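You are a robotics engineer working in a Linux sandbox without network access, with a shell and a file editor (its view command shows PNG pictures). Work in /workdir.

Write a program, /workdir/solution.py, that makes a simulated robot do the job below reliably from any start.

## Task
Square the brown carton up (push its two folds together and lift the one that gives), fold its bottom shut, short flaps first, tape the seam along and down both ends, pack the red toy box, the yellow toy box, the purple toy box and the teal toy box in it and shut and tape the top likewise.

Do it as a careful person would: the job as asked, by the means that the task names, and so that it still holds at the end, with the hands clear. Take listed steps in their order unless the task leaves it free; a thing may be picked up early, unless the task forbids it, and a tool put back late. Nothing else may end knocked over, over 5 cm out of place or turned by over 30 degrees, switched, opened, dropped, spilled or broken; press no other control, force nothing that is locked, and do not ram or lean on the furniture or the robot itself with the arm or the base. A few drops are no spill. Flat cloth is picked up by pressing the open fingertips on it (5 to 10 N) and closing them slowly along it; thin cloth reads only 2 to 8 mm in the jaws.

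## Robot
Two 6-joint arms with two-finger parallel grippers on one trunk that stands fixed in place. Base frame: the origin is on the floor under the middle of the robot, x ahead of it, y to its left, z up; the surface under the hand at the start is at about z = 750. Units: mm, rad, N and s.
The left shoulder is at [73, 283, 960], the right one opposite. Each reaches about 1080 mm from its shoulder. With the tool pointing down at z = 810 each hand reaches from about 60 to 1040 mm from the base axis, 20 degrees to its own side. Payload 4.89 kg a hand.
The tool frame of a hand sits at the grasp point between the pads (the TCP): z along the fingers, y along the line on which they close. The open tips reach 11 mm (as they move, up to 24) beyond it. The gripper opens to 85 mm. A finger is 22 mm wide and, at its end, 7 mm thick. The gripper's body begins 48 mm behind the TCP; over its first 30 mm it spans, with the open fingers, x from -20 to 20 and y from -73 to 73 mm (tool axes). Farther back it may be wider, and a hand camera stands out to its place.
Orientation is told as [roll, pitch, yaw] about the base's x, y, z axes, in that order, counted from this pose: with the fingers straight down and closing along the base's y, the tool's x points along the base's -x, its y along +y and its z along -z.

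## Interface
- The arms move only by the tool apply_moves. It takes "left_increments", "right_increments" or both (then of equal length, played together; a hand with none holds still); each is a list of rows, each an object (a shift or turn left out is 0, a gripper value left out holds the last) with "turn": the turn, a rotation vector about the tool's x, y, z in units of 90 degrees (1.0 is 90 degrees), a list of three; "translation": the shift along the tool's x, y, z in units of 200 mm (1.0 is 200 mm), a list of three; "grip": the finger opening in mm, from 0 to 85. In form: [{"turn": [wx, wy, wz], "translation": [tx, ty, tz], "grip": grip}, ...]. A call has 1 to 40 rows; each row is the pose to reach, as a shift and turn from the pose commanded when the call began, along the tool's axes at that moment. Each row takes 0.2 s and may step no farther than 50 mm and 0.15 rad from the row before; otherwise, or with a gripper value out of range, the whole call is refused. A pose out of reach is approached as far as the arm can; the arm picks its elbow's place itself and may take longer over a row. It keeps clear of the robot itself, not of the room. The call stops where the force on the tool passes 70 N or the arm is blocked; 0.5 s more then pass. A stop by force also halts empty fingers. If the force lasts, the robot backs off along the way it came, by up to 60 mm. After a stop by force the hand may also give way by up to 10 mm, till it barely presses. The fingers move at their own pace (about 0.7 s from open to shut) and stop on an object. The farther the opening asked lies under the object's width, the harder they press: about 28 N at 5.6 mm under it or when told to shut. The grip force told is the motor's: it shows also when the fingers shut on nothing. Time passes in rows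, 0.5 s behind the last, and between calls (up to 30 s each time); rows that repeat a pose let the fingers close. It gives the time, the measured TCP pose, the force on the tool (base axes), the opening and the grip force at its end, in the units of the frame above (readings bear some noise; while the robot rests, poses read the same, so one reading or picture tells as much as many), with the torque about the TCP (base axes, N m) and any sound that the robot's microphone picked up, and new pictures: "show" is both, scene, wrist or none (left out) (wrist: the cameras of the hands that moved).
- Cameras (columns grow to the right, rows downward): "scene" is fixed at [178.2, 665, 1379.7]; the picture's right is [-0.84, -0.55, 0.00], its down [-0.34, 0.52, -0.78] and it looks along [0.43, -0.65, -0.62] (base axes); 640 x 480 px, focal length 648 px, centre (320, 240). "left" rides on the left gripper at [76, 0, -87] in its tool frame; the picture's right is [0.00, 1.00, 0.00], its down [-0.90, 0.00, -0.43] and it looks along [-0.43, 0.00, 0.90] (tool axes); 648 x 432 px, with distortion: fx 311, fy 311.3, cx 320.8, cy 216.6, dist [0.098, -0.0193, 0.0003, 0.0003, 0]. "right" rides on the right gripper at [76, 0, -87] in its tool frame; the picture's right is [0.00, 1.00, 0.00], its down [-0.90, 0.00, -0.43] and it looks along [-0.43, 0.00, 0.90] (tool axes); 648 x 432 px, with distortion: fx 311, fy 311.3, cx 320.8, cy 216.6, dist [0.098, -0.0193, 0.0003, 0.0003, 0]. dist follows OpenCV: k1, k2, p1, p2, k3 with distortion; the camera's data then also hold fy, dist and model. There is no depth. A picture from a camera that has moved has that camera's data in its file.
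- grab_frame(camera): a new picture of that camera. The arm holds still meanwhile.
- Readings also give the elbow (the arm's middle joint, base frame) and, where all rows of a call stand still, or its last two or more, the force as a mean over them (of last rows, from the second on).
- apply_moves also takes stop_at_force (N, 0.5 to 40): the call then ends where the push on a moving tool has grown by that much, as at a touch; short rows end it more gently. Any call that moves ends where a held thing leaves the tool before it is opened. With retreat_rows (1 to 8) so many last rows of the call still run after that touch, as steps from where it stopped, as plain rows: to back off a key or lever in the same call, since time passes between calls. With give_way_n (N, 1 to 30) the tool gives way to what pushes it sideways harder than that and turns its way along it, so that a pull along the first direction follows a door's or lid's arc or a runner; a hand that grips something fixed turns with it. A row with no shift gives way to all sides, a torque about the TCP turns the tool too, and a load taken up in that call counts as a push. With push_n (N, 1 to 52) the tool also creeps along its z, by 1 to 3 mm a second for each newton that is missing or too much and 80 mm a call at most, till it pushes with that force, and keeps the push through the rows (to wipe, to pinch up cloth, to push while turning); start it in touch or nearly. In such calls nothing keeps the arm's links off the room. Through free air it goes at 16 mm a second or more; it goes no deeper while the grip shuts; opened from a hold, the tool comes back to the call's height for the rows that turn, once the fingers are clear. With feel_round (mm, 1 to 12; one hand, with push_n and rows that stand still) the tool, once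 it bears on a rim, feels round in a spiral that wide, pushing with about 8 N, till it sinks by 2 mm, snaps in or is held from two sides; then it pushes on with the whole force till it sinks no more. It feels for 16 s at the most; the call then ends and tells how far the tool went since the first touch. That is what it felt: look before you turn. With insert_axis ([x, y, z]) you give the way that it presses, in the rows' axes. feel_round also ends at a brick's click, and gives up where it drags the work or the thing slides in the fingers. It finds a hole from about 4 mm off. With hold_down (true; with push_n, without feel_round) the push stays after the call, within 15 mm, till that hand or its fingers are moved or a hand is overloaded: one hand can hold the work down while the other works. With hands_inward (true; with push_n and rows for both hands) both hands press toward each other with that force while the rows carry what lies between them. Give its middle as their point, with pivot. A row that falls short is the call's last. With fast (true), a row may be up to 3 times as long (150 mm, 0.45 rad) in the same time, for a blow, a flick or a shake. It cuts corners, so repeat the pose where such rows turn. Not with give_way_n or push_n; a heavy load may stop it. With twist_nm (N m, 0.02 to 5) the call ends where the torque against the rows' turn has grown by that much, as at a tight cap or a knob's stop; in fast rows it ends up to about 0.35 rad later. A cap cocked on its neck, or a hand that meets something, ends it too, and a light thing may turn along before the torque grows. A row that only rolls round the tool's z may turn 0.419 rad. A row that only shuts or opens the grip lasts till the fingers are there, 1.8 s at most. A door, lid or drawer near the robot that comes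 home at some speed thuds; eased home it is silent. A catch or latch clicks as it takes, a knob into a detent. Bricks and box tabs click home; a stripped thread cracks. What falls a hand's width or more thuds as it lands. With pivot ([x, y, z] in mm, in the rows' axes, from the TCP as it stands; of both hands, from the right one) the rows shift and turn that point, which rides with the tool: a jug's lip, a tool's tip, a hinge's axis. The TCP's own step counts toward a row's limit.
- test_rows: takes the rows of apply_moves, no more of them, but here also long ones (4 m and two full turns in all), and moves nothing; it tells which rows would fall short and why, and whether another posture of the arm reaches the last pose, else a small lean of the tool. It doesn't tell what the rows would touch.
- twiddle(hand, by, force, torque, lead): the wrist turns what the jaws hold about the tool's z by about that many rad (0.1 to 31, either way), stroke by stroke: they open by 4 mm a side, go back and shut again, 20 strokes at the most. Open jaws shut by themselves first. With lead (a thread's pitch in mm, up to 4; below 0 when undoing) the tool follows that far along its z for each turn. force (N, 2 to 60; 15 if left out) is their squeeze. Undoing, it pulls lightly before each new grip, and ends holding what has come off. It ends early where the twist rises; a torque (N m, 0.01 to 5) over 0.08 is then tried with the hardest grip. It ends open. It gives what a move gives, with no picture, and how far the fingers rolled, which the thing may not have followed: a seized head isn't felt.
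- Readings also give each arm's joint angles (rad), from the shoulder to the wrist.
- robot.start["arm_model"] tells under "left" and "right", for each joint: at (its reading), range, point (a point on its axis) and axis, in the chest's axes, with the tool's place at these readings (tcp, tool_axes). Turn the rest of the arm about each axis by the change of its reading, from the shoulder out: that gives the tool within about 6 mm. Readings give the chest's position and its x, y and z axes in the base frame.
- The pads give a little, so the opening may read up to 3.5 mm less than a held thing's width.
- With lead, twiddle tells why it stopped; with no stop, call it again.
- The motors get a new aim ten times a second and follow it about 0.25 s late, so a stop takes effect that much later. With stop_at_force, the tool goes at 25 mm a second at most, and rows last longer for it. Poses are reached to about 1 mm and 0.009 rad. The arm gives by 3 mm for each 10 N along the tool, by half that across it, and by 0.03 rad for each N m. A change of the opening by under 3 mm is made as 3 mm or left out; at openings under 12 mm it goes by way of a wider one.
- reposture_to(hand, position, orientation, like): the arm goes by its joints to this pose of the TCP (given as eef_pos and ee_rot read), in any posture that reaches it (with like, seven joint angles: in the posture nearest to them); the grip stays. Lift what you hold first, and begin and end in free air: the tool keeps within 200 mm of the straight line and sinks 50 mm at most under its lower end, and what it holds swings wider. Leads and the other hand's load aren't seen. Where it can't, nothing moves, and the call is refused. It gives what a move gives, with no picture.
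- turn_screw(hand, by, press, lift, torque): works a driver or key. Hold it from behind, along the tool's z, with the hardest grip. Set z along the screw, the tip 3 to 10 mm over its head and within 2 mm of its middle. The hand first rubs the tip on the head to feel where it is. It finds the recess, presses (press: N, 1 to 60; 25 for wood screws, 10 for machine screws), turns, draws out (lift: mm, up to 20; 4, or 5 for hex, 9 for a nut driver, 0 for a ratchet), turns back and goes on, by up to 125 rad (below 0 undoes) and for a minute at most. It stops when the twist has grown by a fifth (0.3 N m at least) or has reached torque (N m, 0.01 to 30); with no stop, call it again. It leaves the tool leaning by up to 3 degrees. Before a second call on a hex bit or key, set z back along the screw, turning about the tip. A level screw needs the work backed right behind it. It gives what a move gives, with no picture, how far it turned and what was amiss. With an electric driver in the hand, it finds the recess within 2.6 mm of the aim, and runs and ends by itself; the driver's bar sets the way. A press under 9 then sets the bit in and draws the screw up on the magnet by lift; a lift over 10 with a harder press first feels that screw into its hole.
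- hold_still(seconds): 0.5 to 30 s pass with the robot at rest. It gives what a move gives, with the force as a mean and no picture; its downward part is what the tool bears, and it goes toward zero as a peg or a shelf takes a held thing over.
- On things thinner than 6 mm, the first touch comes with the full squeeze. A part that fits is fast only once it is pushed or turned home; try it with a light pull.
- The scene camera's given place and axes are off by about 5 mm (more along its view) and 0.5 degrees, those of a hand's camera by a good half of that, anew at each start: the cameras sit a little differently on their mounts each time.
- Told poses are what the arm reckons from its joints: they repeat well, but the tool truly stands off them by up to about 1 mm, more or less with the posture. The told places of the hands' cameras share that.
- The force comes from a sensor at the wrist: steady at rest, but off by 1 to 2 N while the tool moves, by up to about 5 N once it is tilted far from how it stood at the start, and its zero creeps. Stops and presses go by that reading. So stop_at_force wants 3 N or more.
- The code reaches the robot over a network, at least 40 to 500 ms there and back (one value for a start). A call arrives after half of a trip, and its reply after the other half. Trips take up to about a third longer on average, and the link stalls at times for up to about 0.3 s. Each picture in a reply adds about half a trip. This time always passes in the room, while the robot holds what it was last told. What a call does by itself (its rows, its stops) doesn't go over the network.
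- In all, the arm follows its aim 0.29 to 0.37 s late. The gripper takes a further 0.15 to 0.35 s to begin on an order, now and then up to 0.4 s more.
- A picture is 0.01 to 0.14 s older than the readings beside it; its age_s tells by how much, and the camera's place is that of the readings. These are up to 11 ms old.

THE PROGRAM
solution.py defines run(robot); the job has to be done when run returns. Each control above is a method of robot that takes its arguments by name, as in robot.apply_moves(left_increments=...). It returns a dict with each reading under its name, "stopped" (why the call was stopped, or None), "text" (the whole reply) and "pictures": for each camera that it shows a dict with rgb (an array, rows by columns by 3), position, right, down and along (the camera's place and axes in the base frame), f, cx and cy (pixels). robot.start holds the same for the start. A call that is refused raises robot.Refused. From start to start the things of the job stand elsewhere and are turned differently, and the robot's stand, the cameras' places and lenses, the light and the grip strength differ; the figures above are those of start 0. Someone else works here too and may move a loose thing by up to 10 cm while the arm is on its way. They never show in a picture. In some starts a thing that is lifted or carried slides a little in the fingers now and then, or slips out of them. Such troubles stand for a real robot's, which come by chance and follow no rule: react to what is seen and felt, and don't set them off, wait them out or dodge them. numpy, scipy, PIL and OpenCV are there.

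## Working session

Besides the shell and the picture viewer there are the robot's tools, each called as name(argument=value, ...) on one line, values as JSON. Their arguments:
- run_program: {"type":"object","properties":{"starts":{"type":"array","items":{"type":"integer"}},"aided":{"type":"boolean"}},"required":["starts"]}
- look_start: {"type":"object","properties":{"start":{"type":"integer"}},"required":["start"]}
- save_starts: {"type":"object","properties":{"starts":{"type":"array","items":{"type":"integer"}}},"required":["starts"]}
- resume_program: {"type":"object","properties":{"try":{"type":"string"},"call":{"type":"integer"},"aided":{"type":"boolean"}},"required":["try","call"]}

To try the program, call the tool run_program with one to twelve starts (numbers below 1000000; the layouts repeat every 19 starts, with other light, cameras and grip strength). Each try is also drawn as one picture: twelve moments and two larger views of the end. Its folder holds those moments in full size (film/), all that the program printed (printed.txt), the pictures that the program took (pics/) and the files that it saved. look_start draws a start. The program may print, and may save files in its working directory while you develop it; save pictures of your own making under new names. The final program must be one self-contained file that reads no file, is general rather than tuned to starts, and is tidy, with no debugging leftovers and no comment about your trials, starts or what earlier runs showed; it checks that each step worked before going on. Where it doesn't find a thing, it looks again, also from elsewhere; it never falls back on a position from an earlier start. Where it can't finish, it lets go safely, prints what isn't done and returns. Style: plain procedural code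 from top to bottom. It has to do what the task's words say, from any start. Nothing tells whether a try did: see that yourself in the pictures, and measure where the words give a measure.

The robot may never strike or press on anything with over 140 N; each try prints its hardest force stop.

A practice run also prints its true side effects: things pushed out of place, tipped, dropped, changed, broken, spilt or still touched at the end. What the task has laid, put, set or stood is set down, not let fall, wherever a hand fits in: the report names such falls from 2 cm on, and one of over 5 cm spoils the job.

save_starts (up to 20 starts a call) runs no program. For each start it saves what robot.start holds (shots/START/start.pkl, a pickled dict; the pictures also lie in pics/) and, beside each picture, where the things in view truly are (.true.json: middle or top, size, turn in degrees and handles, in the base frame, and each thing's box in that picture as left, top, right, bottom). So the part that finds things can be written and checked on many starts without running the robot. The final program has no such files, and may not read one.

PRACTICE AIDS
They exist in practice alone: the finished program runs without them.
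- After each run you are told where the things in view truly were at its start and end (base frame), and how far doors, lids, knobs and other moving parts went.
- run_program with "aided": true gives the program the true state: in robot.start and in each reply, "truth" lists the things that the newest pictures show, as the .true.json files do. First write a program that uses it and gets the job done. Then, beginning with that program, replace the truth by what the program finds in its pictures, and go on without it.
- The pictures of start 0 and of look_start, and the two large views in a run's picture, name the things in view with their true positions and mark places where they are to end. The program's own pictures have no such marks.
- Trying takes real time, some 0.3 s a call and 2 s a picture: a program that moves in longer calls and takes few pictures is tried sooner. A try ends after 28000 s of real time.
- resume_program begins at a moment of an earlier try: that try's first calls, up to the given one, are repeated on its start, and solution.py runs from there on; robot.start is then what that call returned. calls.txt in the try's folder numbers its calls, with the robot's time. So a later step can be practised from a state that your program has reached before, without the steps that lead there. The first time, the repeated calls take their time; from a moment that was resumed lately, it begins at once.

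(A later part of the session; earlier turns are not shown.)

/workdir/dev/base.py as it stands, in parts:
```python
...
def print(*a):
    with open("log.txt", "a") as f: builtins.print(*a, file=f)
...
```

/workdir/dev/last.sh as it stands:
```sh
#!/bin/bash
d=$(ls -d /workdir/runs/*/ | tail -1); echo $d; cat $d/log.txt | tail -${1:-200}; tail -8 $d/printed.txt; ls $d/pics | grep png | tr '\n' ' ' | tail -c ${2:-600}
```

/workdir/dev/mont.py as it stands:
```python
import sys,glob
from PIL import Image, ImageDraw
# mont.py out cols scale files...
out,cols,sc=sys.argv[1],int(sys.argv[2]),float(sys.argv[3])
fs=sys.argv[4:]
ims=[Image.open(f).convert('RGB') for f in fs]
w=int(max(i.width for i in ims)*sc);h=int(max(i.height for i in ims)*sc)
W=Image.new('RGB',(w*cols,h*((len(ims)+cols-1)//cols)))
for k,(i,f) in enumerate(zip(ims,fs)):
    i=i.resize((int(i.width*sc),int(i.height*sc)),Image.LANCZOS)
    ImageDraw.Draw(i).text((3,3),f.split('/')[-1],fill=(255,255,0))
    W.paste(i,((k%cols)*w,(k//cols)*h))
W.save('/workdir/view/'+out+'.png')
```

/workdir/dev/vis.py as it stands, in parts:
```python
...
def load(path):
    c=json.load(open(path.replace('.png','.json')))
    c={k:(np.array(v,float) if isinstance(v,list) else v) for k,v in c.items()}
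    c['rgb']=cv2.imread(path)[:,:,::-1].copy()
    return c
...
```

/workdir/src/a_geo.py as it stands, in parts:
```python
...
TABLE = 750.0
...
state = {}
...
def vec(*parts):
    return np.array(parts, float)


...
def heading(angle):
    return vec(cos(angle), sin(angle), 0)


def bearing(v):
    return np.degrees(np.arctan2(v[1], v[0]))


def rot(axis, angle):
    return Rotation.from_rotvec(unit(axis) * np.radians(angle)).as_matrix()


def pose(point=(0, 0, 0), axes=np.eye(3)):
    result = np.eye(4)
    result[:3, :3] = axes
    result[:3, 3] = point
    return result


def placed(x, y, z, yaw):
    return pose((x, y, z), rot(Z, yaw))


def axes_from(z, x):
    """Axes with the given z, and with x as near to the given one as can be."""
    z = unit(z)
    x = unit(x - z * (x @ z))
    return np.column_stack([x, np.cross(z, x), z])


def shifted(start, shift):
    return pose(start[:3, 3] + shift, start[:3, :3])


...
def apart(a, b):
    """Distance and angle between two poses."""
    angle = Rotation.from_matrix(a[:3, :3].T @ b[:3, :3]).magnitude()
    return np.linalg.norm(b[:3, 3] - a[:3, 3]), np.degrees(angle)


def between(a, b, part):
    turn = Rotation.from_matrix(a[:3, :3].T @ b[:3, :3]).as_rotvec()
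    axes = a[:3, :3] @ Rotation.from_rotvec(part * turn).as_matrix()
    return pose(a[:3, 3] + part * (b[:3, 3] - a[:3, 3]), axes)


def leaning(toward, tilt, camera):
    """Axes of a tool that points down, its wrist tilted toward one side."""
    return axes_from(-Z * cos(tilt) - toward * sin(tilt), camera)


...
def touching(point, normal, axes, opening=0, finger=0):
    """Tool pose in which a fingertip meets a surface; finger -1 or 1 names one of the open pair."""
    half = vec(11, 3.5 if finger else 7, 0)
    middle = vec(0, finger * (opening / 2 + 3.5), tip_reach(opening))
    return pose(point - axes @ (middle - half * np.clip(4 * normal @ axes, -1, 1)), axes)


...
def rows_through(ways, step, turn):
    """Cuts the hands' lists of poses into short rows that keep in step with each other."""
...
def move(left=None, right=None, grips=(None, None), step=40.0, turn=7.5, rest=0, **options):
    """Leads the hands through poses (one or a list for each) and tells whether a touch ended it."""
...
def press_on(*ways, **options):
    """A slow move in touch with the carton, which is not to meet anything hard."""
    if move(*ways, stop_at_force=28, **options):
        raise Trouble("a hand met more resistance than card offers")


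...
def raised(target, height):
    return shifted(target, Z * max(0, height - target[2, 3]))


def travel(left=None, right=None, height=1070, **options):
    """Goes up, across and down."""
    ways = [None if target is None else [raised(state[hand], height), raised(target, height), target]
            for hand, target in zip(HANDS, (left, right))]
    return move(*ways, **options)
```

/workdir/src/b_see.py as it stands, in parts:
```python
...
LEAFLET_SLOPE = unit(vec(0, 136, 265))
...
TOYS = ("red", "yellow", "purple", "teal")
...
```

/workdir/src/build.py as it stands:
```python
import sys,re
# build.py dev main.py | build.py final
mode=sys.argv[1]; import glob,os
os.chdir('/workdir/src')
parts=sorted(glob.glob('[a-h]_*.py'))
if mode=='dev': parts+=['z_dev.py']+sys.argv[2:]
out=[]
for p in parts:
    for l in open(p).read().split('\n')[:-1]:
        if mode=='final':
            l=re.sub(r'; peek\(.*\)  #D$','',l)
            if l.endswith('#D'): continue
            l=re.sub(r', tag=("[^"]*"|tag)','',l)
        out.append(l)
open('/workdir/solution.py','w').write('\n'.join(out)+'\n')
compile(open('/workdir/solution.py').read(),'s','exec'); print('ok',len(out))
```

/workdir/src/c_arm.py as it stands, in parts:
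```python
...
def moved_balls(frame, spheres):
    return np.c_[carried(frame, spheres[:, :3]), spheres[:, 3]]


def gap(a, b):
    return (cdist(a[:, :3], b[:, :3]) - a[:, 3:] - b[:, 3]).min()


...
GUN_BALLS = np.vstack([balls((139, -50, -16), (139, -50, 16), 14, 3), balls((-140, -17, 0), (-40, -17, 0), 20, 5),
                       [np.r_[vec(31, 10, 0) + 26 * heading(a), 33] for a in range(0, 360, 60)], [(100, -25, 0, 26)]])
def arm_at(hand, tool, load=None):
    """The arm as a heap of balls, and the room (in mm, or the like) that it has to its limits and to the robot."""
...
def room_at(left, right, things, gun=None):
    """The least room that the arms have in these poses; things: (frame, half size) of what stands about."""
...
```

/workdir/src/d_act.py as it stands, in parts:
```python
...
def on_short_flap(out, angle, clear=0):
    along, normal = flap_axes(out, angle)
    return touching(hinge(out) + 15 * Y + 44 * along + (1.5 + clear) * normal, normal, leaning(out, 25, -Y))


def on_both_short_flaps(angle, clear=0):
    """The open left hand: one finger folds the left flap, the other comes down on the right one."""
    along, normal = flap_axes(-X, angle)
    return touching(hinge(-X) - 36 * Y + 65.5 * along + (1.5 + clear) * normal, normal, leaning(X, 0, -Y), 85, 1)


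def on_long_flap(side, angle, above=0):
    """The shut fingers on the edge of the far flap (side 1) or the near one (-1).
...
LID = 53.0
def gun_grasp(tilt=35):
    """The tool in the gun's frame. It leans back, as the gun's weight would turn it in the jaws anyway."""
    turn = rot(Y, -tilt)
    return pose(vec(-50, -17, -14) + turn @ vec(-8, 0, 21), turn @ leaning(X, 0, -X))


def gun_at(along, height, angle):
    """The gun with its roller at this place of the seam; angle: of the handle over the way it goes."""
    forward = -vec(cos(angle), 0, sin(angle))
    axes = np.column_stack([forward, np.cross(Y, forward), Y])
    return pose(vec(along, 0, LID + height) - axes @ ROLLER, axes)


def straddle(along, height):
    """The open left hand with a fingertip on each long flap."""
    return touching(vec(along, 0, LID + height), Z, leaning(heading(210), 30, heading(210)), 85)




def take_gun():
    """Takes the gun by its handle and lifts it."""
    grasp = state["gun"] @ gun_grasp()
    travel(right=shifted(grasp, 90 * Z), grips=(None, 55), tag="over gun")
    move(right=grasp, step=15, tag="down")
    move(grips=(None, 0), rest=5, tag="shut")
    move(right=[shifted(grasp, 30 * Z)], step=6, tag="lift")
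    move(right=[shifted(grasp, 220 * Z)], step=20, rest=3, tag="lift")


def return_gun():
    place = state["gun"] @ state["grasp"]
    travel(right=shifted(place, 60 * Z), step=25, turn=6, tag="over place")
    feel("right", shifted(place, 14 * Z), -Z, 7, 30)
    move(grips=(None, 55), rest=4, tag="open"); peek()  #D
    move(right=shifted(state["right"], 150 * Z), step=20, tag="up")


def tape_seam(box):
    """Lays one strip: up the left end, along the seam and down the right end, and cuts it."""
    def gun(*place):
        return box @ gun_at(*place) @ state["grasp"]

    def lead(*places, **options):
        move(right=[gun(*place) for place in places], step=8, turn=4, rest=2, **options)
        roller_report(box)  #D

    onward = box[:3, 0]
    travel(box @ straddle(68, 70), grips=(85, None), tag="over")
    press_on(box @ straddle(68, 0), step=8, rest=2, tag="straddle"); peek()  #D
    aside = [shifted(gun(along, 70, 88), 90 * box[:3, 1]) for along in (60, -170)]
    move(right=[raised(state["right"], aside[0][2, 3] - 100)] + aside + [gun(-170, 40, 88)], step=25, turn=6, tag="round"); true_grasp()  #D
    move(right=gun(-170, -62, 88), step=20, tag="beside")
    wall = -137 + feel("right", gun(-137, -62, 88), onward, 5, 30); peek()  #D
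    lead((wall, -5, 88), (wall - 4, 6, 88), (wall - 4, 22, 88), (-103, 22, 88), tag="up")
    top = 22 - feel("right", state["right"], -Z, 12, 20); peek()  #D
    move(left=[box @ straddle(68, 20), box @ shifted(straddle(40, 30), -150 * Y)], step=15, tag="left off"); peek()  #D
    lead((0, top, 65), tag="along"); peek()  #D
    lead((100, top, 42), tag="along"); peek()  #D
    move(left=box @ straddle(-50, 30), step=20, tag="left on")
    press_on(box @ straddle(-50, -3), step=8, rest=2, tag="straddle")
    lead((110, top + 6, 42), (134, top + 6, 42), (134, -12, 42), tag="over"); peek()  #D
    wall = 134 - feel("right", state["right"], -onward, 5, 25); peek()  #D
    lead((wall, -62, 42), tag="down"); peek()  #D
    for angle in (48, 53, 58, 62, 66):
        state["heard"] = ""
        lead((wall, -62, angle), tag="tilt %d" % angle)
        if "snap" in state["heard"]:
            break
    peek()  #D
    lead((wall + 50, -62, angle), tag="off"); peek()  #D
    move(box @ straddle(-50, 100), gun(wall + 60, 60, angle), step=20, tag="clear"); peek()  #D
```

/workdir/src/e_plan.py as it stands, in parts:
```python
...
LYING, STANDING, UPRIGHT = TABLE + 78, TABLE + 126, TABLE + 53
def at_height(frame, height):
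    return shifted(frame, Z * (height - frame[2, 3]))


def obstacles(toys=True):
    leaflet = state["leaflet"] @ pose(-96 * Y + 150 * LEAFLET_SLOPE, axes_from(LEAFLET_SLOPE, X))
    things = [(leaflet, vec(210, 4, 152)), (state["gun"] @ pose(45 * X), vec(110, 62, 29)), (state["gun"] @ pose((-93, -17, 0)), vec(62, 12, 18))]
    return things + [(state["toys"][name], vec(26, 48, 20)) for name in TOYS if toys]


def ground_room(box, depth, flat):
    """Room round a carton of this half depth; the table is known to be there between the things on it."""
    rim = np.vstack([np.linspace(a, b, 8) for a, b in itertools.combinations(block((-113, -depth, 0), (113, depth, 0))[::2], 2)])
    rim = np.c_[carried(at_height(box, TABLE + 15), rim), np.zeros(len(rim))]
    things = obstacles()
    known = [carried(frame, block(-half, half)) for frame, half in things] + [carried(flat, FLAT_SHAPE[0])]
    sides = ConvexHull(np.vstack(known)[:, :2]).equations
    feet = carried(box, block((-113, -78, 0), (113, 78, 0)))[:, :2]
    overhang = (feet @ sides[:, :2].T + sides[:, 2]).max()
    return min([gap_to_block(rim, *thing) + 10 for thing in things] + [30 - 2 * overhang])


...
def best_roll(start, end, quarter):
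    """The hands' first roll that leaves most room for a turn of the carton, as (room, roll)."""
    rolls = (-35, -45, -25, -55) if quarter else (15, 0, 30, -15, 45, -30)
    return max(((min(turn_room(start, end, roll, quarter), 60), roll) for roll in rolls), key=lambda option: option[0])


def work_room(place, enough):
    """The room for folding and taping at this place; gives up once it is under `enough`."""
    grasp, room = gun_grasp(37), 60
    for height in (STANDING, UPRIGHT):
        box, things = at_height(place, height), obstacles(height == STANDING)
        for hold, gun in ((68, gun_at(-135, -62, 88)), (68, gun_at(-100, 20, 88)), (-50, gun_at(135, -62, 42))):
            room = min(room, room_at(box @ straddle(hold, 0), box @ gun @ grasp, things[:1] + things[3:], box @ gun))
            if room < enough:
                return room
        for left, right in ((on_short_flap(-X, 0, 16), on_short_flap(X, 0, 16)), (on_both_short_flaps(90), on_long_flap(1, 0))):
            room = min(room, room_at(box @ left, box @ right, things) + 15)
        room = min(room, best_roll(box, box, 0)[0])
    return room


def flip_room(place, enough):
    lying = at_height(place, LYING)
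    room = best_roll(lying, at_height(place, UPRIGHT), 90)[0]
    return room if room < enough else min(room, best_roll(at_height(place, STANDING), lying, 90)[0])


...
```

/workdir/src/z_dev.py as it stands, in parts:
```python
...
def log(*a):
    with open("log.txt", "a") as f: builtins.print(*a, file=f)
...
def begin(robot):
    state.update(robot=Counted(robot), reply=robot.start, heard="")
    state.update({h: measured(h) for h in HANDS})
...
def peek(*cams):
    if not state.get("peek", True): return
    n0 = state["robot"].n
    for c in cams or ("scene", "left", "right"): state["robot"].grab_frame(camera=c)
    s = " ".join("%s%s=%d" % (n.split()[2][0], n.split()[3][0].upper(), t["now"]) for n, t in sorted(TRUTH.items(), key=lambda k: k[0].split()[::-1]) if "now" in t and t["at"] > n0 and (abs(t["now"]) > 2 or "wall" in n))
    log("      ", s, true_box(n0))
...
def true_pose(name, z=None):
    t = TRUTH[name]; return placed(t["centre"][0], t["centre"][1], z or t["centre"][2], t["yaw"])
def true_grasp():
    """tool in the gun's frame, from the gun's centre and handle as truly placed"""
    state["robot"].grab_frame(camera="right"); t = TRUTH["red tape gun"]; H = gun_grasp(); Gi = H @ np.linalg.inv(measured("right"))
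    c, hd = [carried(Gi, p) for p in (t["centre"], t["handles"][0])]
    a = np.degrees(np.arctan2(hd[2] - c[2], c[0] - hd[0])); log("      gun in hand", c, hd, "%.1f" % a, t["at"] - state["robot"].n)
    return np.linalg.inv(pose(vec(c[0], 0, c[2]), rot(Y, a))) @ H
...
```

run_program(starts=[1], aided=true)

```text
start 1: the program ran to its end; ended at 89 s after 261 calls; force stops 0; side effects: none; picture: runs/041_start1/film.png
truly, at the start (base frame, mm): brown carton middle [487.0, -160.0, 752.0], turned -90.0 degrees; red toy box middle [440.0, 224.0, 770.0], turned -95.0 degrees; brown carton inside top [442.0, -160.0, 828.0], turned -90.0 degrees; yellow toy box middle [604.0, 19.0, 770.0], turned 106.0 degrees; purple toy box middle [596.0, 206.0, 770.0], turned 90.0 degrees; teal toy box middle [382.0, 90.0, 770.0], turned 116.0 degrees; leaflet middle [821.0, -235.0, 883.0], turned -90.0 degrees; brown carton back top flap middle [576.0, -310.0, 761.0], turned to 0.0 degrees (shut 90.0, open 0.0); brown carton back wall middle [487.0, -310.0, 761.0], turned to 178.0 degrees (shut 90.0, open 0.0); brown carton front top flap middle [576.0, -160.0, 752.0], turned to 0.0 degrees (shut 90.0, open 0.0); brown carton left top flap middle [572.0, -125.0, 758.0], turned to 0.0 degrees (shut 90.0, open 0.0); brown carton back bottom flap middle [398.0, -310.0, 761.0], turned to 0.0 degrees (shut 90.0, open 0.0); brown carton left wall middle [487.0, -125.0, 758.0], turned to 2.0 degrees (shut 90.0, open 0.0); red tape gun middle [516.0, -571.0, 779.0], turned 10.0 degrees; brown carton front bottom flap middle [398.0, -160.0, 752.0], turned to 0.0 degrees (shut 90.0, open 0.0); brown carton left bottom flap middle [402.0, -125.0, 758.0],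 turned to 0.0 degrees (shut 90.0, open 0.0)
truly, at the end (base frame, mm): brown carton middle [487.0, -160.0, 752.0], turned -90.0 degrees; red toy box middle [440.0, 224.0, 770.0], turned -95.0 degrees; brown carton inside top [442.0, -160.0, 828.0], turned -90.0 degrees; yellow toy box middle [604.0, 19.0, 770.0], turned 106.0 degrees; purple toy box middle [596.0, 206.0, 770.0], turned 90.0 degrees; teal toy box middle [382.0, 90.0, 770.0], turned 116.0 degrees; red tape gun middle [516.0, -571.0, 779.0], turned 10.0 degrees; brown carton right top flap middle [572.0, -345.0, 754.0], turned to -0.0 degrees (shut 90.0, open 0.0); brown carton right wall middle [487.0, -345.0, 754.0], turned to 2.0 degrees (shut 90.0, open 0.0); brown carton back top flap middle [576.0, -310.0, 761.0], turned to 0.0 degrees (shut 90.0, open 0.0); brown carton back wall middle [487.0, -310.0, 761.0], turned to 178.0 degrees (shut 90.0, open 0.0); brown carton back bottom flap middle [398.0, -310.0, 761.0], turned to 0.0 degrees (shut 90.0, open 0.0)
truly, parts that move: brown carton back top flap turns from 90 (shut) to 0 (open) degrees: 0 at the start, 0 to 0 on the way, 0 at the end; brown carton back wall turns from 90 (shut) to 0 (open) degrees: 178 at the start, 178 to 178 on the way, 178 at the end; brown carton front top flap turns from 90 (shut) to 0 (open) degrees: 0 at the start, 0 to 0 on the way, 0 at the end; brown carton left top flap turns from 90 (shut) to 0 (open) degrees: 0 at the start, 0 to 0 on the way, 0 at the end; brown carton back bottom flap turns from 90 (shut) to 0 (open) degrees: 0 at the start, 0 to 0 on the way, 0 at the end; brown carton left wall turns from 90 (shut) to 0 (open) degrees: 2 at the start, 2 to 2 on the way, 2 at the end; brown carton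 front bottom flap turns from 90 (shut) to 0 (open) degrees: 0 at the start, 0 to 0 on the way, 0 at the end; brown carton left bottom flap turns from 90 (shut) to 0 (open) degrees: 0 at the start, 0 to 0 on the way, 0 at the end
```

```bash
/workdir/dev/last.sh 100 100
```

```text
/workdir/runs/041_start1/
#1 t2  | L 450,250,1100 F0.0,-0.1,-0.6 w85 | R 560,-520,1100 F-0.2,0.4,0.3 w85
every row is in reach
every row is in reach
right hand would fall short: row 22, 23, 24, 25, 26 (row 22: the arm would meet the other arm; short by 15.0 mm and 0.0 rad; another posture of the arm reaches the last pose)
000_left.png 000_right.png 000_scene.png 
```

```bash
cd /workdir/dev; cat > p9.py <<'E'
import glob,pickle,re
exec(''.join(open(f).read() for f in sorted(glob.glob('/workdir/src/[a-e]_*.py'))))
D=pickle.load(open('../runs/041_start1/probe2.pkl','rb'))
def part(i): return 'upper' if i<9 else 'base' if i<12 else 'elbow' if i<15 else 'fore' if i<24 else 'w1' if i<28 else 'w2' if i<31 else 'w3' if i<34 else 'finger' if i<42 else 'body' if i<45 else 'cam'
from collections import defaultdict
hit=defaultdict(list); free=defaultdict(list)
def closest(L,R):
    A=arm_at('left',L)[0];B=arm_at('right',R)[0]
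    G=cdist(A[:,:3],B[:,:3])-A[:,3:]-B[:,3]; i,j=np.unravel_index(G.argmin(),G.shape); return G.min(),(part(i),part(j))
for L,rs,t in D:
    m=re.search(r'right hand would fall short.*?\(row (\d+): the arm would meet the other arm; short by ([\d.]+) mm',t)
    if 'left hand' in t: continue
    if m:
        k=int(m[1])-2
        if k<1: continue
        st=apart(rs[0],rs[1])[0]; p=between(rs[k],rs[k-1],min(1,float(m[2])/st)); g,w=closest(L,p); hit[w].append(round(g))
    elif 'every' in t:
        g,w=min(closest(L,r) for r in rs); free[w].append(round(g))
    else: print(t[:150])
for w in set(hit)|set(free): print(w,'hit',sorted(hit[w]),'free',sorted(free[w])[:12])
E
python3 p9.py
```

```text
('w2', 'finger') hit [-18, -17, -14, -10, -9, -7, -6, -5, -4, -4, -3, 1, 2, 3, 3, 3, 4, 4, 4, 5, 5, 6] free [-7, -3, -3, 0, 1, 3, 5, 7, 7, 8, 8, 8]
('finger', 'finger') hit [] free [-28, -24, -17, -13, -5, -5, -2, 5, 9, 11, 14, 21]
('w3', 'finger') hit [-13, -11, -10, -4, -3, -3, -1, 0, 1, 1, 2, 5, 5, 6, 6, 6, 7, 7, 7, 7, 8, 8, 11] free [-51, -50, -37, -34, -19, -15, -13, -11, -9, -1, 0, 1]
('body', 'finger') hit [-40, -39, -37, -36, -32, -32, -20, -16, -15, -12, -11, -10, -8, -8, -6, -4, -3, 1, 4, 7] free [-50, -50, -43, -43, -40, -38, -37, -36, -31, -31, -30, -28]
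```

```bash
cd /workdir/dev; tail -4 ../runs/040_start1/calls.txt; cat >> p9.py <<'E'
box=placed(486,-257,876,-120); g=gun_grasp(40.5)
gun=lambda *p: box@gun_at(*p)@g
aside=[shifted(gun(al,70,88),90*box[:3,1]) for al in (60,-170)]
state['right']=shifted(placed(516,-571,779,10)@gun_grasp(),30*Z)
rows=rows_through({'right':[raised(state["right"], aside[0][2, 3] - 100)] + aside + [gun(-170, 40, 88)]},25,6)
L=box@straddle(68,0)
for i,r in enumerate(rows):
    if i>28: print(i+1-26,r['right'][:3,3].round(),closest(L,r['right']))
def table(L,R):
    A=arm_at('left',L)[0];B=arm_at('right',R)[0]
    G=cdist(A[:,:3],B[:,:3])-A[:,3:]-B[:,3]; T={}
    for i in range(len(A)):
        for j in range(len(B)): T[part(i),part(j)]=min(T.get((part(i),part(j)),1e9),G[i,j])
    return T
H=[];F=[]
for L,rs,t in D:
    m=re.search(r'right hand would fall short.*?\(row (\d+): the arm would meet the other arm; short by ([\d.]+) mm',t)
    if 'left hand' in t: continue
    if m and int(m[1])>2:
        k=int(m[1])-2; st=apart(rs[0],rs[1])[0]; H.append(table(L,between(rs[k],rs[k-1],min(1,float(m[2])/st))))
    elif 'every' in t: F+= [table(L,r) for r in rs[12::2]]
lo={k:min(T[k] for T in F+H) for k in F[0]}
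print({k:round(v) for k,v in lo.items() if v<45})
from collections import Counter
print(Counter(min((k for k in T if lo[k]<45),key=lambda k:T[k]-lo[k]) for T in H))
E
python3 p9.py | tail -22
```

```text
119 214.5 s grab_frame
120 215.0 s grab_frame
121 221.2 s apply_moves
122 224.3 s apply_moves
('body', 'finger') hit [-40, -39, -37, -36, -32, -32, -20, -16, -15, -12, -11, -10, -8, -8, -6, -4, -3, 1, 4, 7] free [-50, -50, -43, -43, -40, -38, -37, -36, -31, -31, -30, -28]
('w3', 'finger') hit [-13, -11, -10, -4, -3, -3, -1, 0, 1, 1, 2, 5, 5, 6, 6, 6, 7, 7, 7, 7, 8, 8, 11] free [-51, -50, -37, -34, -19, -15, -13, -11, -9, -1, 0, 1]
('w2', 'finger') hit [-18, -17, -14, -10, -9, -7, -6, -5, -4, -4, -3, 1, 2, 3, 3, 3, 4, 4, 4, 5, 5, 6] free [-7, -3, -3, 0, 1, 3, 5, 7, 7, 8, 8, 8]
('finger', 'finger') hit [] free [-28, -24, -17, -13, -5, -5, -2, 5, 9, 11, 14, 21]
4 [ 555. -310. 1209.] (np.float64(93.55832643037527), ('w2', 'finger'))
5 [ 567. -290. 1209.] (np.float64(91.63273011305697), ('w2', 'finger'))
6 [ 578. -270. 1209.] (np.float64(92.23826202076413), ('w2', 'finger'))
7 [ 590. -250. 1209.] (np.float64(91.1916101226376), ('w2', 'finger'))
8 [ 601. -231. 1209.] (np.float64(93.5324639102827), ('w2', 'finger'))
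9 [ 613. -211. 1209.] (np.float64(91.11426517728634), ('w2', 'upper'))
10 [ 624. -191. 1209.] (np.float64(61.32034445391989), ('w2', 'upper'))
11 [ 636. -171. 1209.] (np.float64(0.5348886831812507), ('w2', 'upper'))
12 [ 647. -151. 1209.] (np.float64(-7.144714503362749), ('w2', 'upper'))
13 [ 659. -131. 1209.] (np.float64(-14.11973567562383), ('w2', 'upper'))
14 [ 640. -120. 1201.] (np.float64(-14.6826306926406), ('w2', 'upper'))
15 [ 620. -108. 1194.] (np.float64(48.03996167658903), ('w2', 'upper'))
16 [ 601.  -97. 1186.] (np.float64(76.29120156833378), ('w1', 'finger'))
17 [ 581.  -86. 1179.] (np.float64(53.404222094464075), ('w1', 'finger'))
{('w2', 'finger'): -18, ('w2', 'body'): 36, ('w2', 'cam'): -12, ('w3', 'w3'): 25, ('w3', 'finger'): -51, ('w3', 'body'): 4, ('w3', 'cam'): -6, ('finger', 'w3'): 35, ('finger', 'finger'): -27, ('finger', 'body'): 9, ('body', 'w3'): 13, ('body', 'finger'): -50, ('body', 'body'): -4, ('body', 'cam'): 13, ('cam', 'finger'): -18}
Counter({('w2', 'finger'): 49, ('body', 'finger'): 10, ('w2', 'body'): 5, ('w2', 'cam'): 1})
```

```bash
cd /workdir; python3 dev/mont.py m1 3 0.8 shots/3/pics/*scene.png shots/3/pics/*left.png shots/3/pics/*right.png shots/16/pics/*scene.png shots/16/pics/*left.png shots/16/pics/*right.png; cd dev; python3 - <<'E'
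import pickle,numpy as np
L=pickle.load(open('layouts.pkl','rb'))
for k in range(19):
    print(k,{n:(int(p[0,3]),int(p[1,3]),int(np.degrees(np.arctan2(p[1,0],p[0,0])))) for n,p in L[k].items() if p is not None})
E
```

```text
0 {'flat': (514, -284, -95), 'gun': (516, -571, 9), 'leaflet': (856, -169, -85), 'red': (406, 64, 171), 'yellow': (465, 261, -133), 'purple': (653, 79, 80), 'teal': (538, 65, 9)}
1 {'flat': (487, -235, -89), 'gun': (516, -571, 9), 'leaflet': (821, -235, -89), 'red': (440, 224, -95), 'yellow': (604, 19, 106), 'purple': (596, 206, 89), 'teal': (382, 90, 116)}
2 {'flat': (475, -345, -82), 'gun': (553, -683, 85), 'leaflet': (806, -278, -88), 'red': (378, -39, -92), 'yellow': (462, 96, 48), 'purple': (540, -29, 79), 'teal': (649, 79, 26)}
3 {'flat': (794, -224, -75), 'gun': (1006, -425, 31), 'leaflet': (926, 88, -56), 'red': (541, 104, -135), 'yellow': (677, 7, -73), 'purple': (452, 15, -52), 'teal': (504, 224, -70)}
4 {'flat': (401, -214, -56), 'gun': (416, -521, 9), 'leaflet': (739, -169, -92), 'red': (310, 65, -115), 'yellow': (419, 76, 177), 'purple': (533, 90, 84), 'teal': (342, 206, 155)}
5 {'flat': (468, -219, -71), 'gun': (306, 66, -97), 'leaflet': (738, -251, -89), 'red': (330, 66, -94), 'yellow': (444, 250, 33), 'purple': (617, 23, -65), 'teal': (486, 86, 89)}
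6 {'flat': (507, -128, -92), 'gun': (326, 48, 120), 'leaflet': (774, -198, -84), 'red': (322, 28, 135), 'yellow': (376, 206, 180), 'purple': (678, 137, -9), 'teal': (519, 148, 70)}
7 {'flat': (480, -172, -74), 'gun': (466, -471, 9), 'leaflet': (756, -64, -82), 'red': (521, 105, -40), 'yellow': (398, 238, 49), 'purple': (642, 247, -167), 'teal': (549, 276, 173)}
8 {'flat': (387, -177, -89), 'gun': (472, -481, -155), 'leaflet': (721, -185, -89), 'red': (555, 46, 6), 'yellow': (300, 249, 137), 'purple': (438, 100, 4), 'teal': (506, 238, -137)}
9 {'flat': (386, -133, -97), 'gun': (678, 172, 124), 'leaflet': (773, -161, -87), 'red': (671, 181, 99), 'yellow': (377, 320, -117), 'purple': (495, 147, -45), 'teal': (602, 314, 74)}
10 {'flat': (360, -245, -81), 'gun': (416, -571, 9), 'leaflet': (675, -203, -75), 'red': (265, 11, 23), 'yellow': (477, 18, 180), 'purple': (604, 97, -119), 'teal': (466, 199, 53)}
11 {'flat': (584, -183, -80), 'gun': (582, -476, -155), 'leaflet': (836, -131, -82), 'red': (446, 94, 92), 'yellow': (454, 290, -174), 'purple': (594, 130, 112), 'teal': (560, 254, 172)}
12 {'flat': (460, -99, -69), 'gun': (590, 151, -134), 'leaflet': (799, -202, -88), 'red': (601, 167, -43), 'yellow': (619, 32, -136), 'purple': (482, 322, 144), 'teal': (351, 270, 75)}
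13 {'flat': (420, -138, -80), 'gun': (416, -471, 9), 'leaflet': (768, -4, -89), 'red': (410, 137, -122), 'yellow': (337, 294, 101), 'purple': (540, 225, -178), 'teal': (280, 166, -136)}
14 {'flat': (537, -335, -89), 'gun': (612, -641, -166), 'leaflet': (866, -338, -89), 'red': (452, -73, -13), 'yellow': (466, 83, 56), 'purple': (697, -98, -178), 'teal': (618, 134, 141)}
15 {'flat': (540, -320, -55), 'gun': (553, -633, 80), 'leaflet': (863, -187, -92), 'red': (469, 94, -106), 'yellow': (451, -46, -155), 'purple': (642, -26, -106), 'teal': (595, 115, 86)}
16 {'flat': (793, -213, -40), 'gun': (1016, -428, 55), 'leaflet': (993, 66, -42), 'red': (537, -128, -35), 'yellow': (397, 3, 156), 'purple': (622, 18, -15), 'teal': (719, 171, 132)}
17 {'flat': (495, -305, -96), 'gun': (584, -619, 10), 'leaflet': (854, -221, -96), 'red': (506, -50, 77), 'yellow': (446, 60, 70), 'purple': (580, 76, 98), 'teal': (665, 220, -146)}
18 {'flat': (431, -181, -101), 'gun': (523, -475, -149), 'leaflet': (771, -185, -89), 'red': (481, 73, -25), 'yellow': (333, 246, 55), 'purple': (636, 169, 29), 'teal': (519, 245, -29)}
```

View /workdir/view/m1.png

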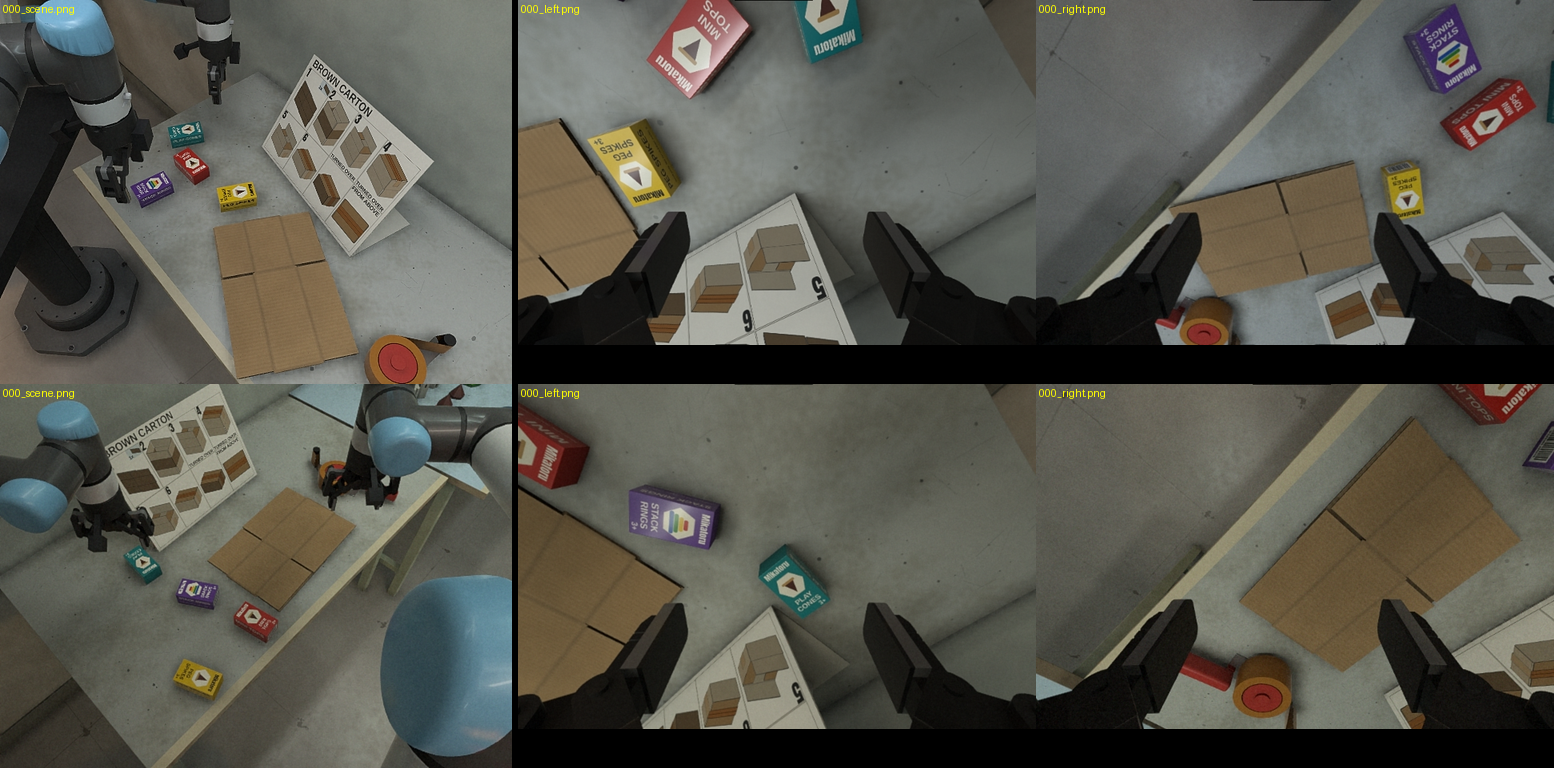

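```bash
cd /workdir/dev; cat > p10.py <<'E'
import glob,sys
exec(''.join(open(f).read() for f in sorted(glob.glob('/workdir/src/[a-e]_*.py'))))
g=gun_grasp(40)
def strad(along,h,az,tilt=30): return touching(vec(along,0,LID+h),Z,leaning(heading(az),tilt,heading(az)),85)
def hold(along,h,az,tilt,cam): return touching(vec(along,-45,LID+h),Z,leaning(heading(az),tilt,heading(az+cam)))
H1=[(s,az,t) for s in (68,) for az,t in ((210,30),(210,45),(330,30),(330,45),(30,30))]
H2=[(s,az,t,0) for s in (20,-50) for az in (210,250,290) for t in (25,50)]
def R(box,p):
    G=box@gun_at(*p); return arm_at('right',G@g,moved_balls(G,GUN_BALLS))
def room(place):
    boxes=[at_height(place,z) for z in (STANDING,UPRIGHT)]
    best1=(-99,None)
    for psi in (88,):
        r1=[[R(b,p) for p in ((-155,-62,psi),(-125,22,psi),(-100,12,psi))] for b in boxes]
        a1=min(x[1] for r in r1 for x in r)
        for s,az,t in H1:
            m=min(a1,60)
            for b,r in zip(boxes,r1):
                for h,rs in ((0,r),(65,r[:1])):
                    if m<best1[0]: break
                    A,ra=arm_at('left',b@strad(s,h,az,t)); m=min([m,ra]+[gap(A,x[0]) for x in rs])
            if m>best1[0]: best1=(m,(az,t))
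    if best1[0]<0: return best1[0],best1,None
    r2=[[R(b,p) for p in ((100,12,42),(135,-62,42),(135,-62,60),(185,-62,60))] for b in boxes]
    a2=min(x[1] for r in r2 for x in r); best2=(-99,None)
    for s,az,t,c in H2:
        m=min(a2,60)
        for b,r in zip(boxes,r2):
            if m<best2[0]: break
            A,ra=arm_at('left',b@hold(s,0,az,t,c)); m=min([m,ra]+[gap(A,x[0]) for x in r])
        if m>best2[0]: best2=(m,(s,az,t))
    return min(best1[0],best2[0]),best1,best2
if __name__=='__main__':
  for yaw in map(int,sys.argv[1:]):
    print('yaw',yaw,'   y=',list(range(-350,101,50)))
    for x in range(400,851,50):
        print(x,' '.join('%4d'%max(-99,room(placed(x,y,750,yaw))[0]) for y in range(-350,101,50)),flush=True)
    print(room(placed(500,-200,750,yaw)),room(placed(700,-200,750,yaw)))
E
(python3 p10.py -110 -130 -160 > /tmp/a.txt & python3 p10.py 60 90 120 150 >/tmp/b.txt; wait); paste <(cut -c1-60 /tmp/a.txt | awk '{printf "%-62s\n",$0}') <(cut -c1-60 /tmp/b.txt); grep '^(' /tmp/a.txt /tmp/b.txt | sed 's/np.float64//g; s/\.[0-9]*//g'
```

```text
yaw -110    y= [-350, -300, -250, -200, -150, -100, -50, 0,   	yaw 60    y= [-350, -300, -250, -200, -150, -100, -50, 0, 50
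400  -14   -7    0    9   20   28   28   28   14  -13         	400  -99  -89  -31  -13  -38  -35  -58  -63  -99  -99
450   -5    2   10   19   28   28   28    5  -19  -47         	450  -99  -31  -20  -42  -18  -28  -61  -80  -99  -99
500    3   11   19   28   28   12   -8  -30  -55  -81         	500  -35  -31  -55  -28  -42  -42  -56  -99  -99  -99
550   11   19   20    6   -8  -26  -46  -68  -91  -99         	550  -31  -16  -67  -52  -61  -59  -76  -99  -99  -99
600   -2  -10  -21  -33  -48  -66  -85  -99  -99  -99         	600  -33   -7  -90  -58  -58  -57  -99  -99  -99  -99
650  -45  -53  -63  -75  -90  -99  -99  -99  -99  -99         	650  -23    0  -99  -82  -59  -84  -99  -99  -99  -99
700  -89  -96  -99  -99  -99  -99  -99  -99  -99  -99         	700  -16  -99  -99  -99  -78  -99  -99  -99  -99  -99
750  -99  -99  -99  -99  -99  -99  -99  -99  -99  -99         	750  -47  -17  -99  -99  -99  -99  -99  -99  -99  -99
800  -99  -99  -99  -99  -99  -99  -99  -99  -99  -99         	800  -85  -56  -29   -4  -99  -99  -99  -99  -99  -99
850  -99  -99  -99  -99  -99  -99  -99  -99  -99  -99         	850  -99  -96  -71  -47  -25   -6  -99  -99  -99  -99
(np.float64(28.91643761320975), (np.float64(28.9164376132097  	(np.float64(-28.315222752424575), (np.float64(28.22672842699
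yaw -130    y= [-350, -300, -250, -200, -150, -100, -50, 0,   	yaw 90    y= [-350, -300, -250, -200, -150, -100, -50, 0, 50
400   28   21    0  -16  -33  -32  -20   -3   31   46         	400  -92  -98  -99  -23  -32  -36  -22  -27  -38  -39
450   28   28   28   28   27   25   28   28   28   10         	450  -27  -19   -2   -8  -35  -38   -6  -10  -20  -35
500   28   28   28   28   28   28   28   15   -4  -26         	500  -66  -66  -52  -13  -37  -39  -13    3  -15  -43
550   28   28   28   28   20    7   -7  -24  -43  -64         	550  -64  -76  -76  -17  -38  -38  -18   -9  -14  -53
600    2    0   -4  -11  -21  -33  -47  -64  -83  -99         	600  -97  -64  -74  -19  -39  -38  -21   -3  -20  -67
650  -40  -42  -47  -54  -64  -75  -89  -99  -99  -99         	650  -99  -99   -2  -21  -39  -37  -24   -7  -38  -84
700  -84  -86  -91  -98  -99  -99  -99  -99  -99  -99         	700  -99  -99   -6  -22  -38  -37  -26  -11  -66  -99
750  -99  -99  -99  -99  -99  -99  -99  -99  -99  -99         	750  -99  -99   -9  -23  -38  -36  -28  -14   -1  -99
800  -99  -99  -99  -99  -99  -99  -99  -99  -99  -99         	800  -22  -99  -11  -24  -38  -36  -30  -17   -5  -99
850  -99  -99  -99  -99  -99  -99  -99  -99  -99  -99         	850  -59  -28  -13  -25  -37  -36  -31  -19   -8  -99
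(np.float64(28.916437613209567), (np.float64(28.916437613209  	(np.float64(-13.655340179227437), (np.float64(-13.6553401792
yaw -160    y= [-350, -300, -250, -200, -150, -100, -50, 0,   	yaw 120    y= [-350, -300, -250, -200, -150, -100, -50, 0, 5
400  -77  -65  -58  -57  -66  -99  -26  -11  -97  -28         	400  -28  -31  -52  -64  -78  -58  -31   -5  -26  -35
450  -66  -65  -70  -56  -59  -99  -62  -45  -77  -17         	450    4  -17  -35  -30  -39  -36  -36  -49  -17  -34
500  -26  -55  -64  -54  -85  -99    2  -62  -48    3         	500   23    6  -10  -25  -38  -30  -38  -33  -10  -26
550   24    1  -13  -18  -30   21   -9  -39  -13   29         	550   23   23    8   -6  -19  -30  -38  -34   -4  -19
600    9   28   28   29   37   31    4   -2   21    4         	600    1   23   23    9   -3  -14  -24  -34    0  -13
650  -24    8   17   18   16   11    3   -6  -20  -36         	650  -38  -11   13   22    8   -8  -12  -20  -28   -8
700  -52  -28  -25  -25  -27  -32  -39  -50  -63  -79         	700  -79  -53  -24   -7   -9  -27  -37  -33  -24   -4
750  -78  -73  -70  -69  -72  -76  -84  -94  -99  -99         	750  -99  -92  -64  -38  -34  -42  -45  -52  -47   -1
800  -99  -99  -99  -99  -99  -99  -99  -99  -99  -99         	800  -99  -99  -99  -80  -56  -58  -57  -70  -69  -65
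850  -99  -99  -99  -99  -99  -99  -99  -99  -99  -99         	850  -32   -4  -99  -99  -99  -79  -61  -73  -81  -85
(np.float64(-54.51760419133286), (np.float64(43.162426670472  	(np.float64(-25.94672290590347), (60, (330, 30)), (np.float6
	yaw 150    y= [-350, -300, -250, -200, -150, -100, -50, 0, 5
	400  -99  -87  -64  -25  -15  -58  -99  -99  -99  -76
	450  -99  -99  -59  -19    2  -42  -73  -86  -84  -44
	500  -99  -99  -43   -4   28   -5  -27  -46  -41  -13
	550  -74  -91  -30   18   57   34    9   -1    4   14
	600  -99  -56   -7   37   60   60   51   44   40   21
	650  -58  -18   21   60   60   60   60   60   51   34
	700   -8   21   39   60   60   60   60   60   54   47
	750   10   23   23   23   43   60   60   53   38   39
	800  -29   -1   23   23   23   23   30   36   26   20
	850  -70  -44  -20    1   20   21   14    4   -8  -23
	(np.float64(-4.742737700495695), (60, (330, 30)), (np.float6
/tmp/atxt:((28), ((28), (210, 45)), (60, (20, 210, 50))) (-99, (-99, None), None)
/tmp/atxt:((28), ((28), (210, 45)), (60, (20, 210, 50))) ((-98), ((-98), (210, 30)), None)
/tmp/atxt:((-54), ((43), (330, 30)), ((-54), (20, 210, 25))) ((-25), ((-25), (210, 30)), None)
/tmp/btxt:((-28), ((28), (330, 30)), ((-28), (-50, 210, 25))) (-99, ((47), (30, 30)), (-99, None))
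/tmp/btxt:((-13), ((-13), (210, 30)), None) ((-22), ((-22), (330, 30)), None)
/tmp/btxt:((-25), (60, (330, 30)), ((-25), (20, 210, 25))) ((-7), (60, (330, 30)), ((-7), (20, 290, 50)))
/tmp/btxt:((-4), (60, (330, 30)), ((-4), (20, 210, 25))) (60, (60, (330, 30)), (60, (-50, 290, 50)))
```

```bash
cd /workdir/src; python3 - <<'E'
s=open('d_act.py').read()
a=s.index('def straddle('); b=s.index('def take_gun')
s=s[:a]+'''def on_lid(along, across, height, side):
    """The open left hand on the long flaps, its wrist leaning toward this bearing."""
    return touching(vec(along, across, LID + height), Z, leaning(heading(side), 32, heading(side)), 85)


def best_hold(box, ahead):
    """The left hand's place on the lid, ahead of the gun or behind it, that leaves most room: (room, pose)."""
    if ahead:
        holds = [on_lid(68, 0, 0, side) for side in (210, 330)]
        checks = [((-160, 65, 88), vec(0, -200, 70)), ((-150, -62, 88), 65 * Z), ((-150, -62, 88), 0 * Z), ((-105, 22, 88), 15 * Z)]
    else:
        holds = [on_lid(along, -20, 0, side) for along, side in ((0, 210), (-40, 250), (-40, 290))]
        checks = [((0, 12, 65), vec(0, -150, 30)), ((100, 12, 42), 25 * Z), ((130, -62, 42), 0 * Z), ((170, -62, 60), 0 * Z)]
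    things = obstacles(gun=False)
    rooms = [min(room_at(box @ shifted(hold, shift), box @ gun_at(*place) @ gun_grasp(40), things, box @ gun_at(*place))
                 for place, shift in checks) for hold in holds]
    return max(rooms), holds[np.argmax(rooms)]


'''+s[b:]
a=s.index('    onward = box[:3, 0]'); b=s.index('    wall = -137')
s=s[:a]+'''    onward, ahead, behind = box[:3, 0], best_hold(box, True)[1], best_hold(box, False)[1]
    travel(box @ shifted(ahead, vec(0, -200, 70)), grips=(85, None), tag="left waits")
    move(right=shifted(state["right"], Z * (box[2, 3] + 200 - state["right"][2, 3])), step=25, tag="gun up")
    move(right=[gun(-160, 65, 88), gun(-150, -62, 88)], step=25, turn=6, tag="beside"); true_grasp()  #D
    move(left=box @ shifted(ahead, 65 * Z), step=25, tag="left over")
    press_on(box @ shifted(ahead, -9 * Z), step=8, rest=2, tag="straddle"); peek()  #D
'''+s[b:]
s=s.replace('''move(left=[box @ straddle(68, 20), box @ shifted(straddle(40, 30), -150 * Y)], step=15''','''move(left=[box @ shifted(ahead, 18 * Z), box @ shifted(ahead, vec(0, -150, 30)), box @ shifted(behind, vec(0, -150, 30))], step=15''')
s=s.replace('box @ straddle(-50, 30)','box @ shifted(behind, 25 * Z)').replace('box @ straddle(-50, -3)','box @ shifted(behind, -6 * Z)').replace('box @ straddle(-50, 100)','box @ shifted(behind, vec(0, -100, 70))')
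open('d_act.py','w').write(s)
s=open('e_plan.py').read()
a=s.index('def obstacles'); b=s.index('def ground_room')
s=s[:a]+'''def obstacles(gun=True):
    leaflet = state["leaflet"] @ pose(-96 * Y + 150 * LEAFLET_SLOPE, axes_from(LEAFLET_SLOPE, X))
    things = [(leaflet, vec(210, 4, 152))] + [(toy, vec(26, 48, 20)) for toy in state["toys"].values()]
    if gun:
        things += [(state["gun"] @ pose(45 * X), vec(110, 62, 29)), (state["gun"] @ pose((-93, -17, 0)), vec(62, 12, 18))]
    return things


'''+s[b:]
a=s.index('def work_room'); b=s.index('def flip_room')
s=s[:a]+'''def facing(box):
    """The same carton with its x axis toward the robot's right."""
    return box @ pose(axes=rot(Z, 180 if box[1, 0] > 0 else 0))


def work_room(place, enough):
    """The room for folding and taping at this place; gives up once it is under `enough`."""
    room, things = 60, obstacles()
    for height in (STANDING, UPRIGHT):
        box = at_height(place, height)
        for ahead in (True, False):
            room = min(room, best_hold(box, ahead)[0])
            if room < enough:
                return room
        box = facing(box)
        for left, right in ((on_short_flap(-X, 0, 16), on_short_flap(X, 0, 16)), (on_both_short_flaps(90), on_long_flap(1, 0))):
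            room = min(room, room_at(box @ left, box @ right, things) + 15)
        room = min(room, best_roll(box, box, 0)[0])
    return room


'''+s[b:]
open('e_plan.py','w').write(s)
E
cat >> z_dev.py <<'E'
def true_things():
    state.update(leaflet=true_pose("leaflet", TABLE), toys={c: true_pose(c + " toy box") for c in TOYS}, gun=true_pose("red tape gun"))
E
cat > t2.py <<'E'
def run(robot):
    begin(robot)
    box = placed(486, -257, 876, -120); state.update(gun=placed(516, -571, 779, 10), leaflet=placed(821, -235, 750, -90), toys={})
    state["grasp"] = true_grasp()
    log(best_hold(box, True), best_hold(box, False))
    tape_seam(box)
    true_grasp()
    return_gun(); peek()
E
python3 build.py dev t2.py
```

```text
ok 870
```

resume_program(try="036_start1", call=114, aided=true)

```text
start 1: the program ran to its end; ended at 349 s after 98 calls; force stops 0; side effects: none; picture: runs/042_start1/film.png
truly, at the start (base frame, mm): brown carton middle [487.0, -160.0, 752.0], turned -90.0 degrees; red toy box middle [440.0, 224.0, 770.0], turned -95.0 degrees; brown carton inside top [442.0, -160.0, 828.0], turned -90.0 degrees; yellow toy box middle [604.0, 19.0, 770.0], turned 106.0 degrees; purple toy box middle [596.0, 206.0, 770.0], turned 90.0 degrees; teal toy box middle [382.0, 90.0, 770.0], turned 116.0 degrees; leaflet middle [821.0, -235.0, 883.0], turned -90.0 degrees; brown carton back top flap middle [576.0, -310.0, 761.0], turned to 0.0 degrees (shut 90.0, open 0.0); brown carton back wall middle [487.0, -310.0, 761.0], turned to 178.0 degrees (shut 90.0, open 0.0); brown carton front top flap middle [576.0, -160.0, 752.0], turned to 0.0 degrees (shut 90.0, open 0.0); brown carton left top flap middle [572.0, -125.0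, 758.0], turned to 0.0 degrees (shut 90.0, open 0.0); brown carton back bottom flap middle [398.0, -310.0, 761.0], turned to 0.0 degrees (shut 90.0, open 0.0); brown carton left wall middle [487.0, -125.0, 758.0], turned to 2.0 degrees (shut 90.0, open 0.0); red tape gun middle [516.0, -571.0, 779.0], turned 10.0 degrees; brown carton front bottom flap middle [398.0, -160.0, 752.0], turned to 0.0 degrees (shut 90.0, open 0.0); brown carton left bottom flap middle [402.0, -125.0, 758.0], turned to 0.0 degrees (shut 90.0, open 0.0)
truly, at the end (base frame, mm): brown carton middle [411.0, -213.0, 876.0], turned -119.0 degrees; red toy box middle [440.0, 224.0, 770.0], turned -95.0 degrees; brown carton inside top [479.0, -251.0, 921.0], turned -119.0 degrees; yellow toy box middle [604.0, 19.0, 770.0], turned 106.0 degrees; purple toy box middle [596.0, 206.0, 770.0], turned 90.0 degrees; teal toy box middle [382.0, 90.0, 770.0], turned 116.0 degrees; brown carton front bottom flap middle [445.0, -232.0, 927.0], turned to 90.0 degrees (shut 90.0, open 0.0); brown carton left bottom flap middle [514.0, -187.0, 923.0], turned to 89.7 degrees (shut 90.0, open 0.0); brown carton back bottom flap middle [512.0, -270.0, 927.0], turned to 89.9 degrees (shut 90.0, open 0.0); red tape gun middle [515.0, -572.0, 779.0], turned 10.0 degrees; brown carton left wall middle [533.0, -153.0, 876.0], turned to 89.5 degrees (shut 90.0, open 0.0); brown carton right wall middle [424.0, -349.0, 876.0], turned to 89.5 degrees (shut 90.0, open 0.0); brown carton front top flap middle [412.0, -214.0, 788.0], turned to 1.8 degrees (shut 90.0, open 0.0); brown carton back wall middle [545.0, -289.0, 876.0], turned to 90.5 degrees (shut 90.0, open 0.0); brown carton left top flap middle [533.0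, -153.0, 792.0], turned to 0.0 degrees (shut 90.0, open 0.0); brown carton right top flap middle [424.0, -349.0, 792.0], turned to -0.0 degrees (shut 90.0, open 0.0)
truly, parts that move: brown carton back top flap turns from 90 (shut) to 0 (open) degrees: 0 at the start, 0 to 1 on the way, 1 at the end; brown carton back wall turns from 90 (shut) to 0 (open) degrees: 178 at the start, 90.2 to 178 on the way, 90.5 at the end; brown carton front top flap turns from 90 (shut) to 0 (open) degrees: 0 at the start, 0 to 1.8 on the way, 1.8 at the end; brown carton left top flap turns from 90 (shut) to 0 (open) degrees: 0 at the start, 0 to 0 on the way, 0 at the end; brown carton back bottom flap turns from 90 (shut) to 0 (open) degrees: 0 at the start, 0 to 90.3 on the way, 89.9 at the end; brown carton left wall turns from 90 (shut) to 0 (open) degrees: 2 at the start, 2 to 89.8 on the way, 89.5 at the end; brown carton front bottom flap turns from 90 (shut) to 0 (open) degrees: 0 at the start, 0 to 90.3 on the way, 90 at the end; brown carton left bottom flap turns from 90 (shut) to 0 (open) degrees: 0 at the start, 0 to 90 on the way, 89.7 at the end
```

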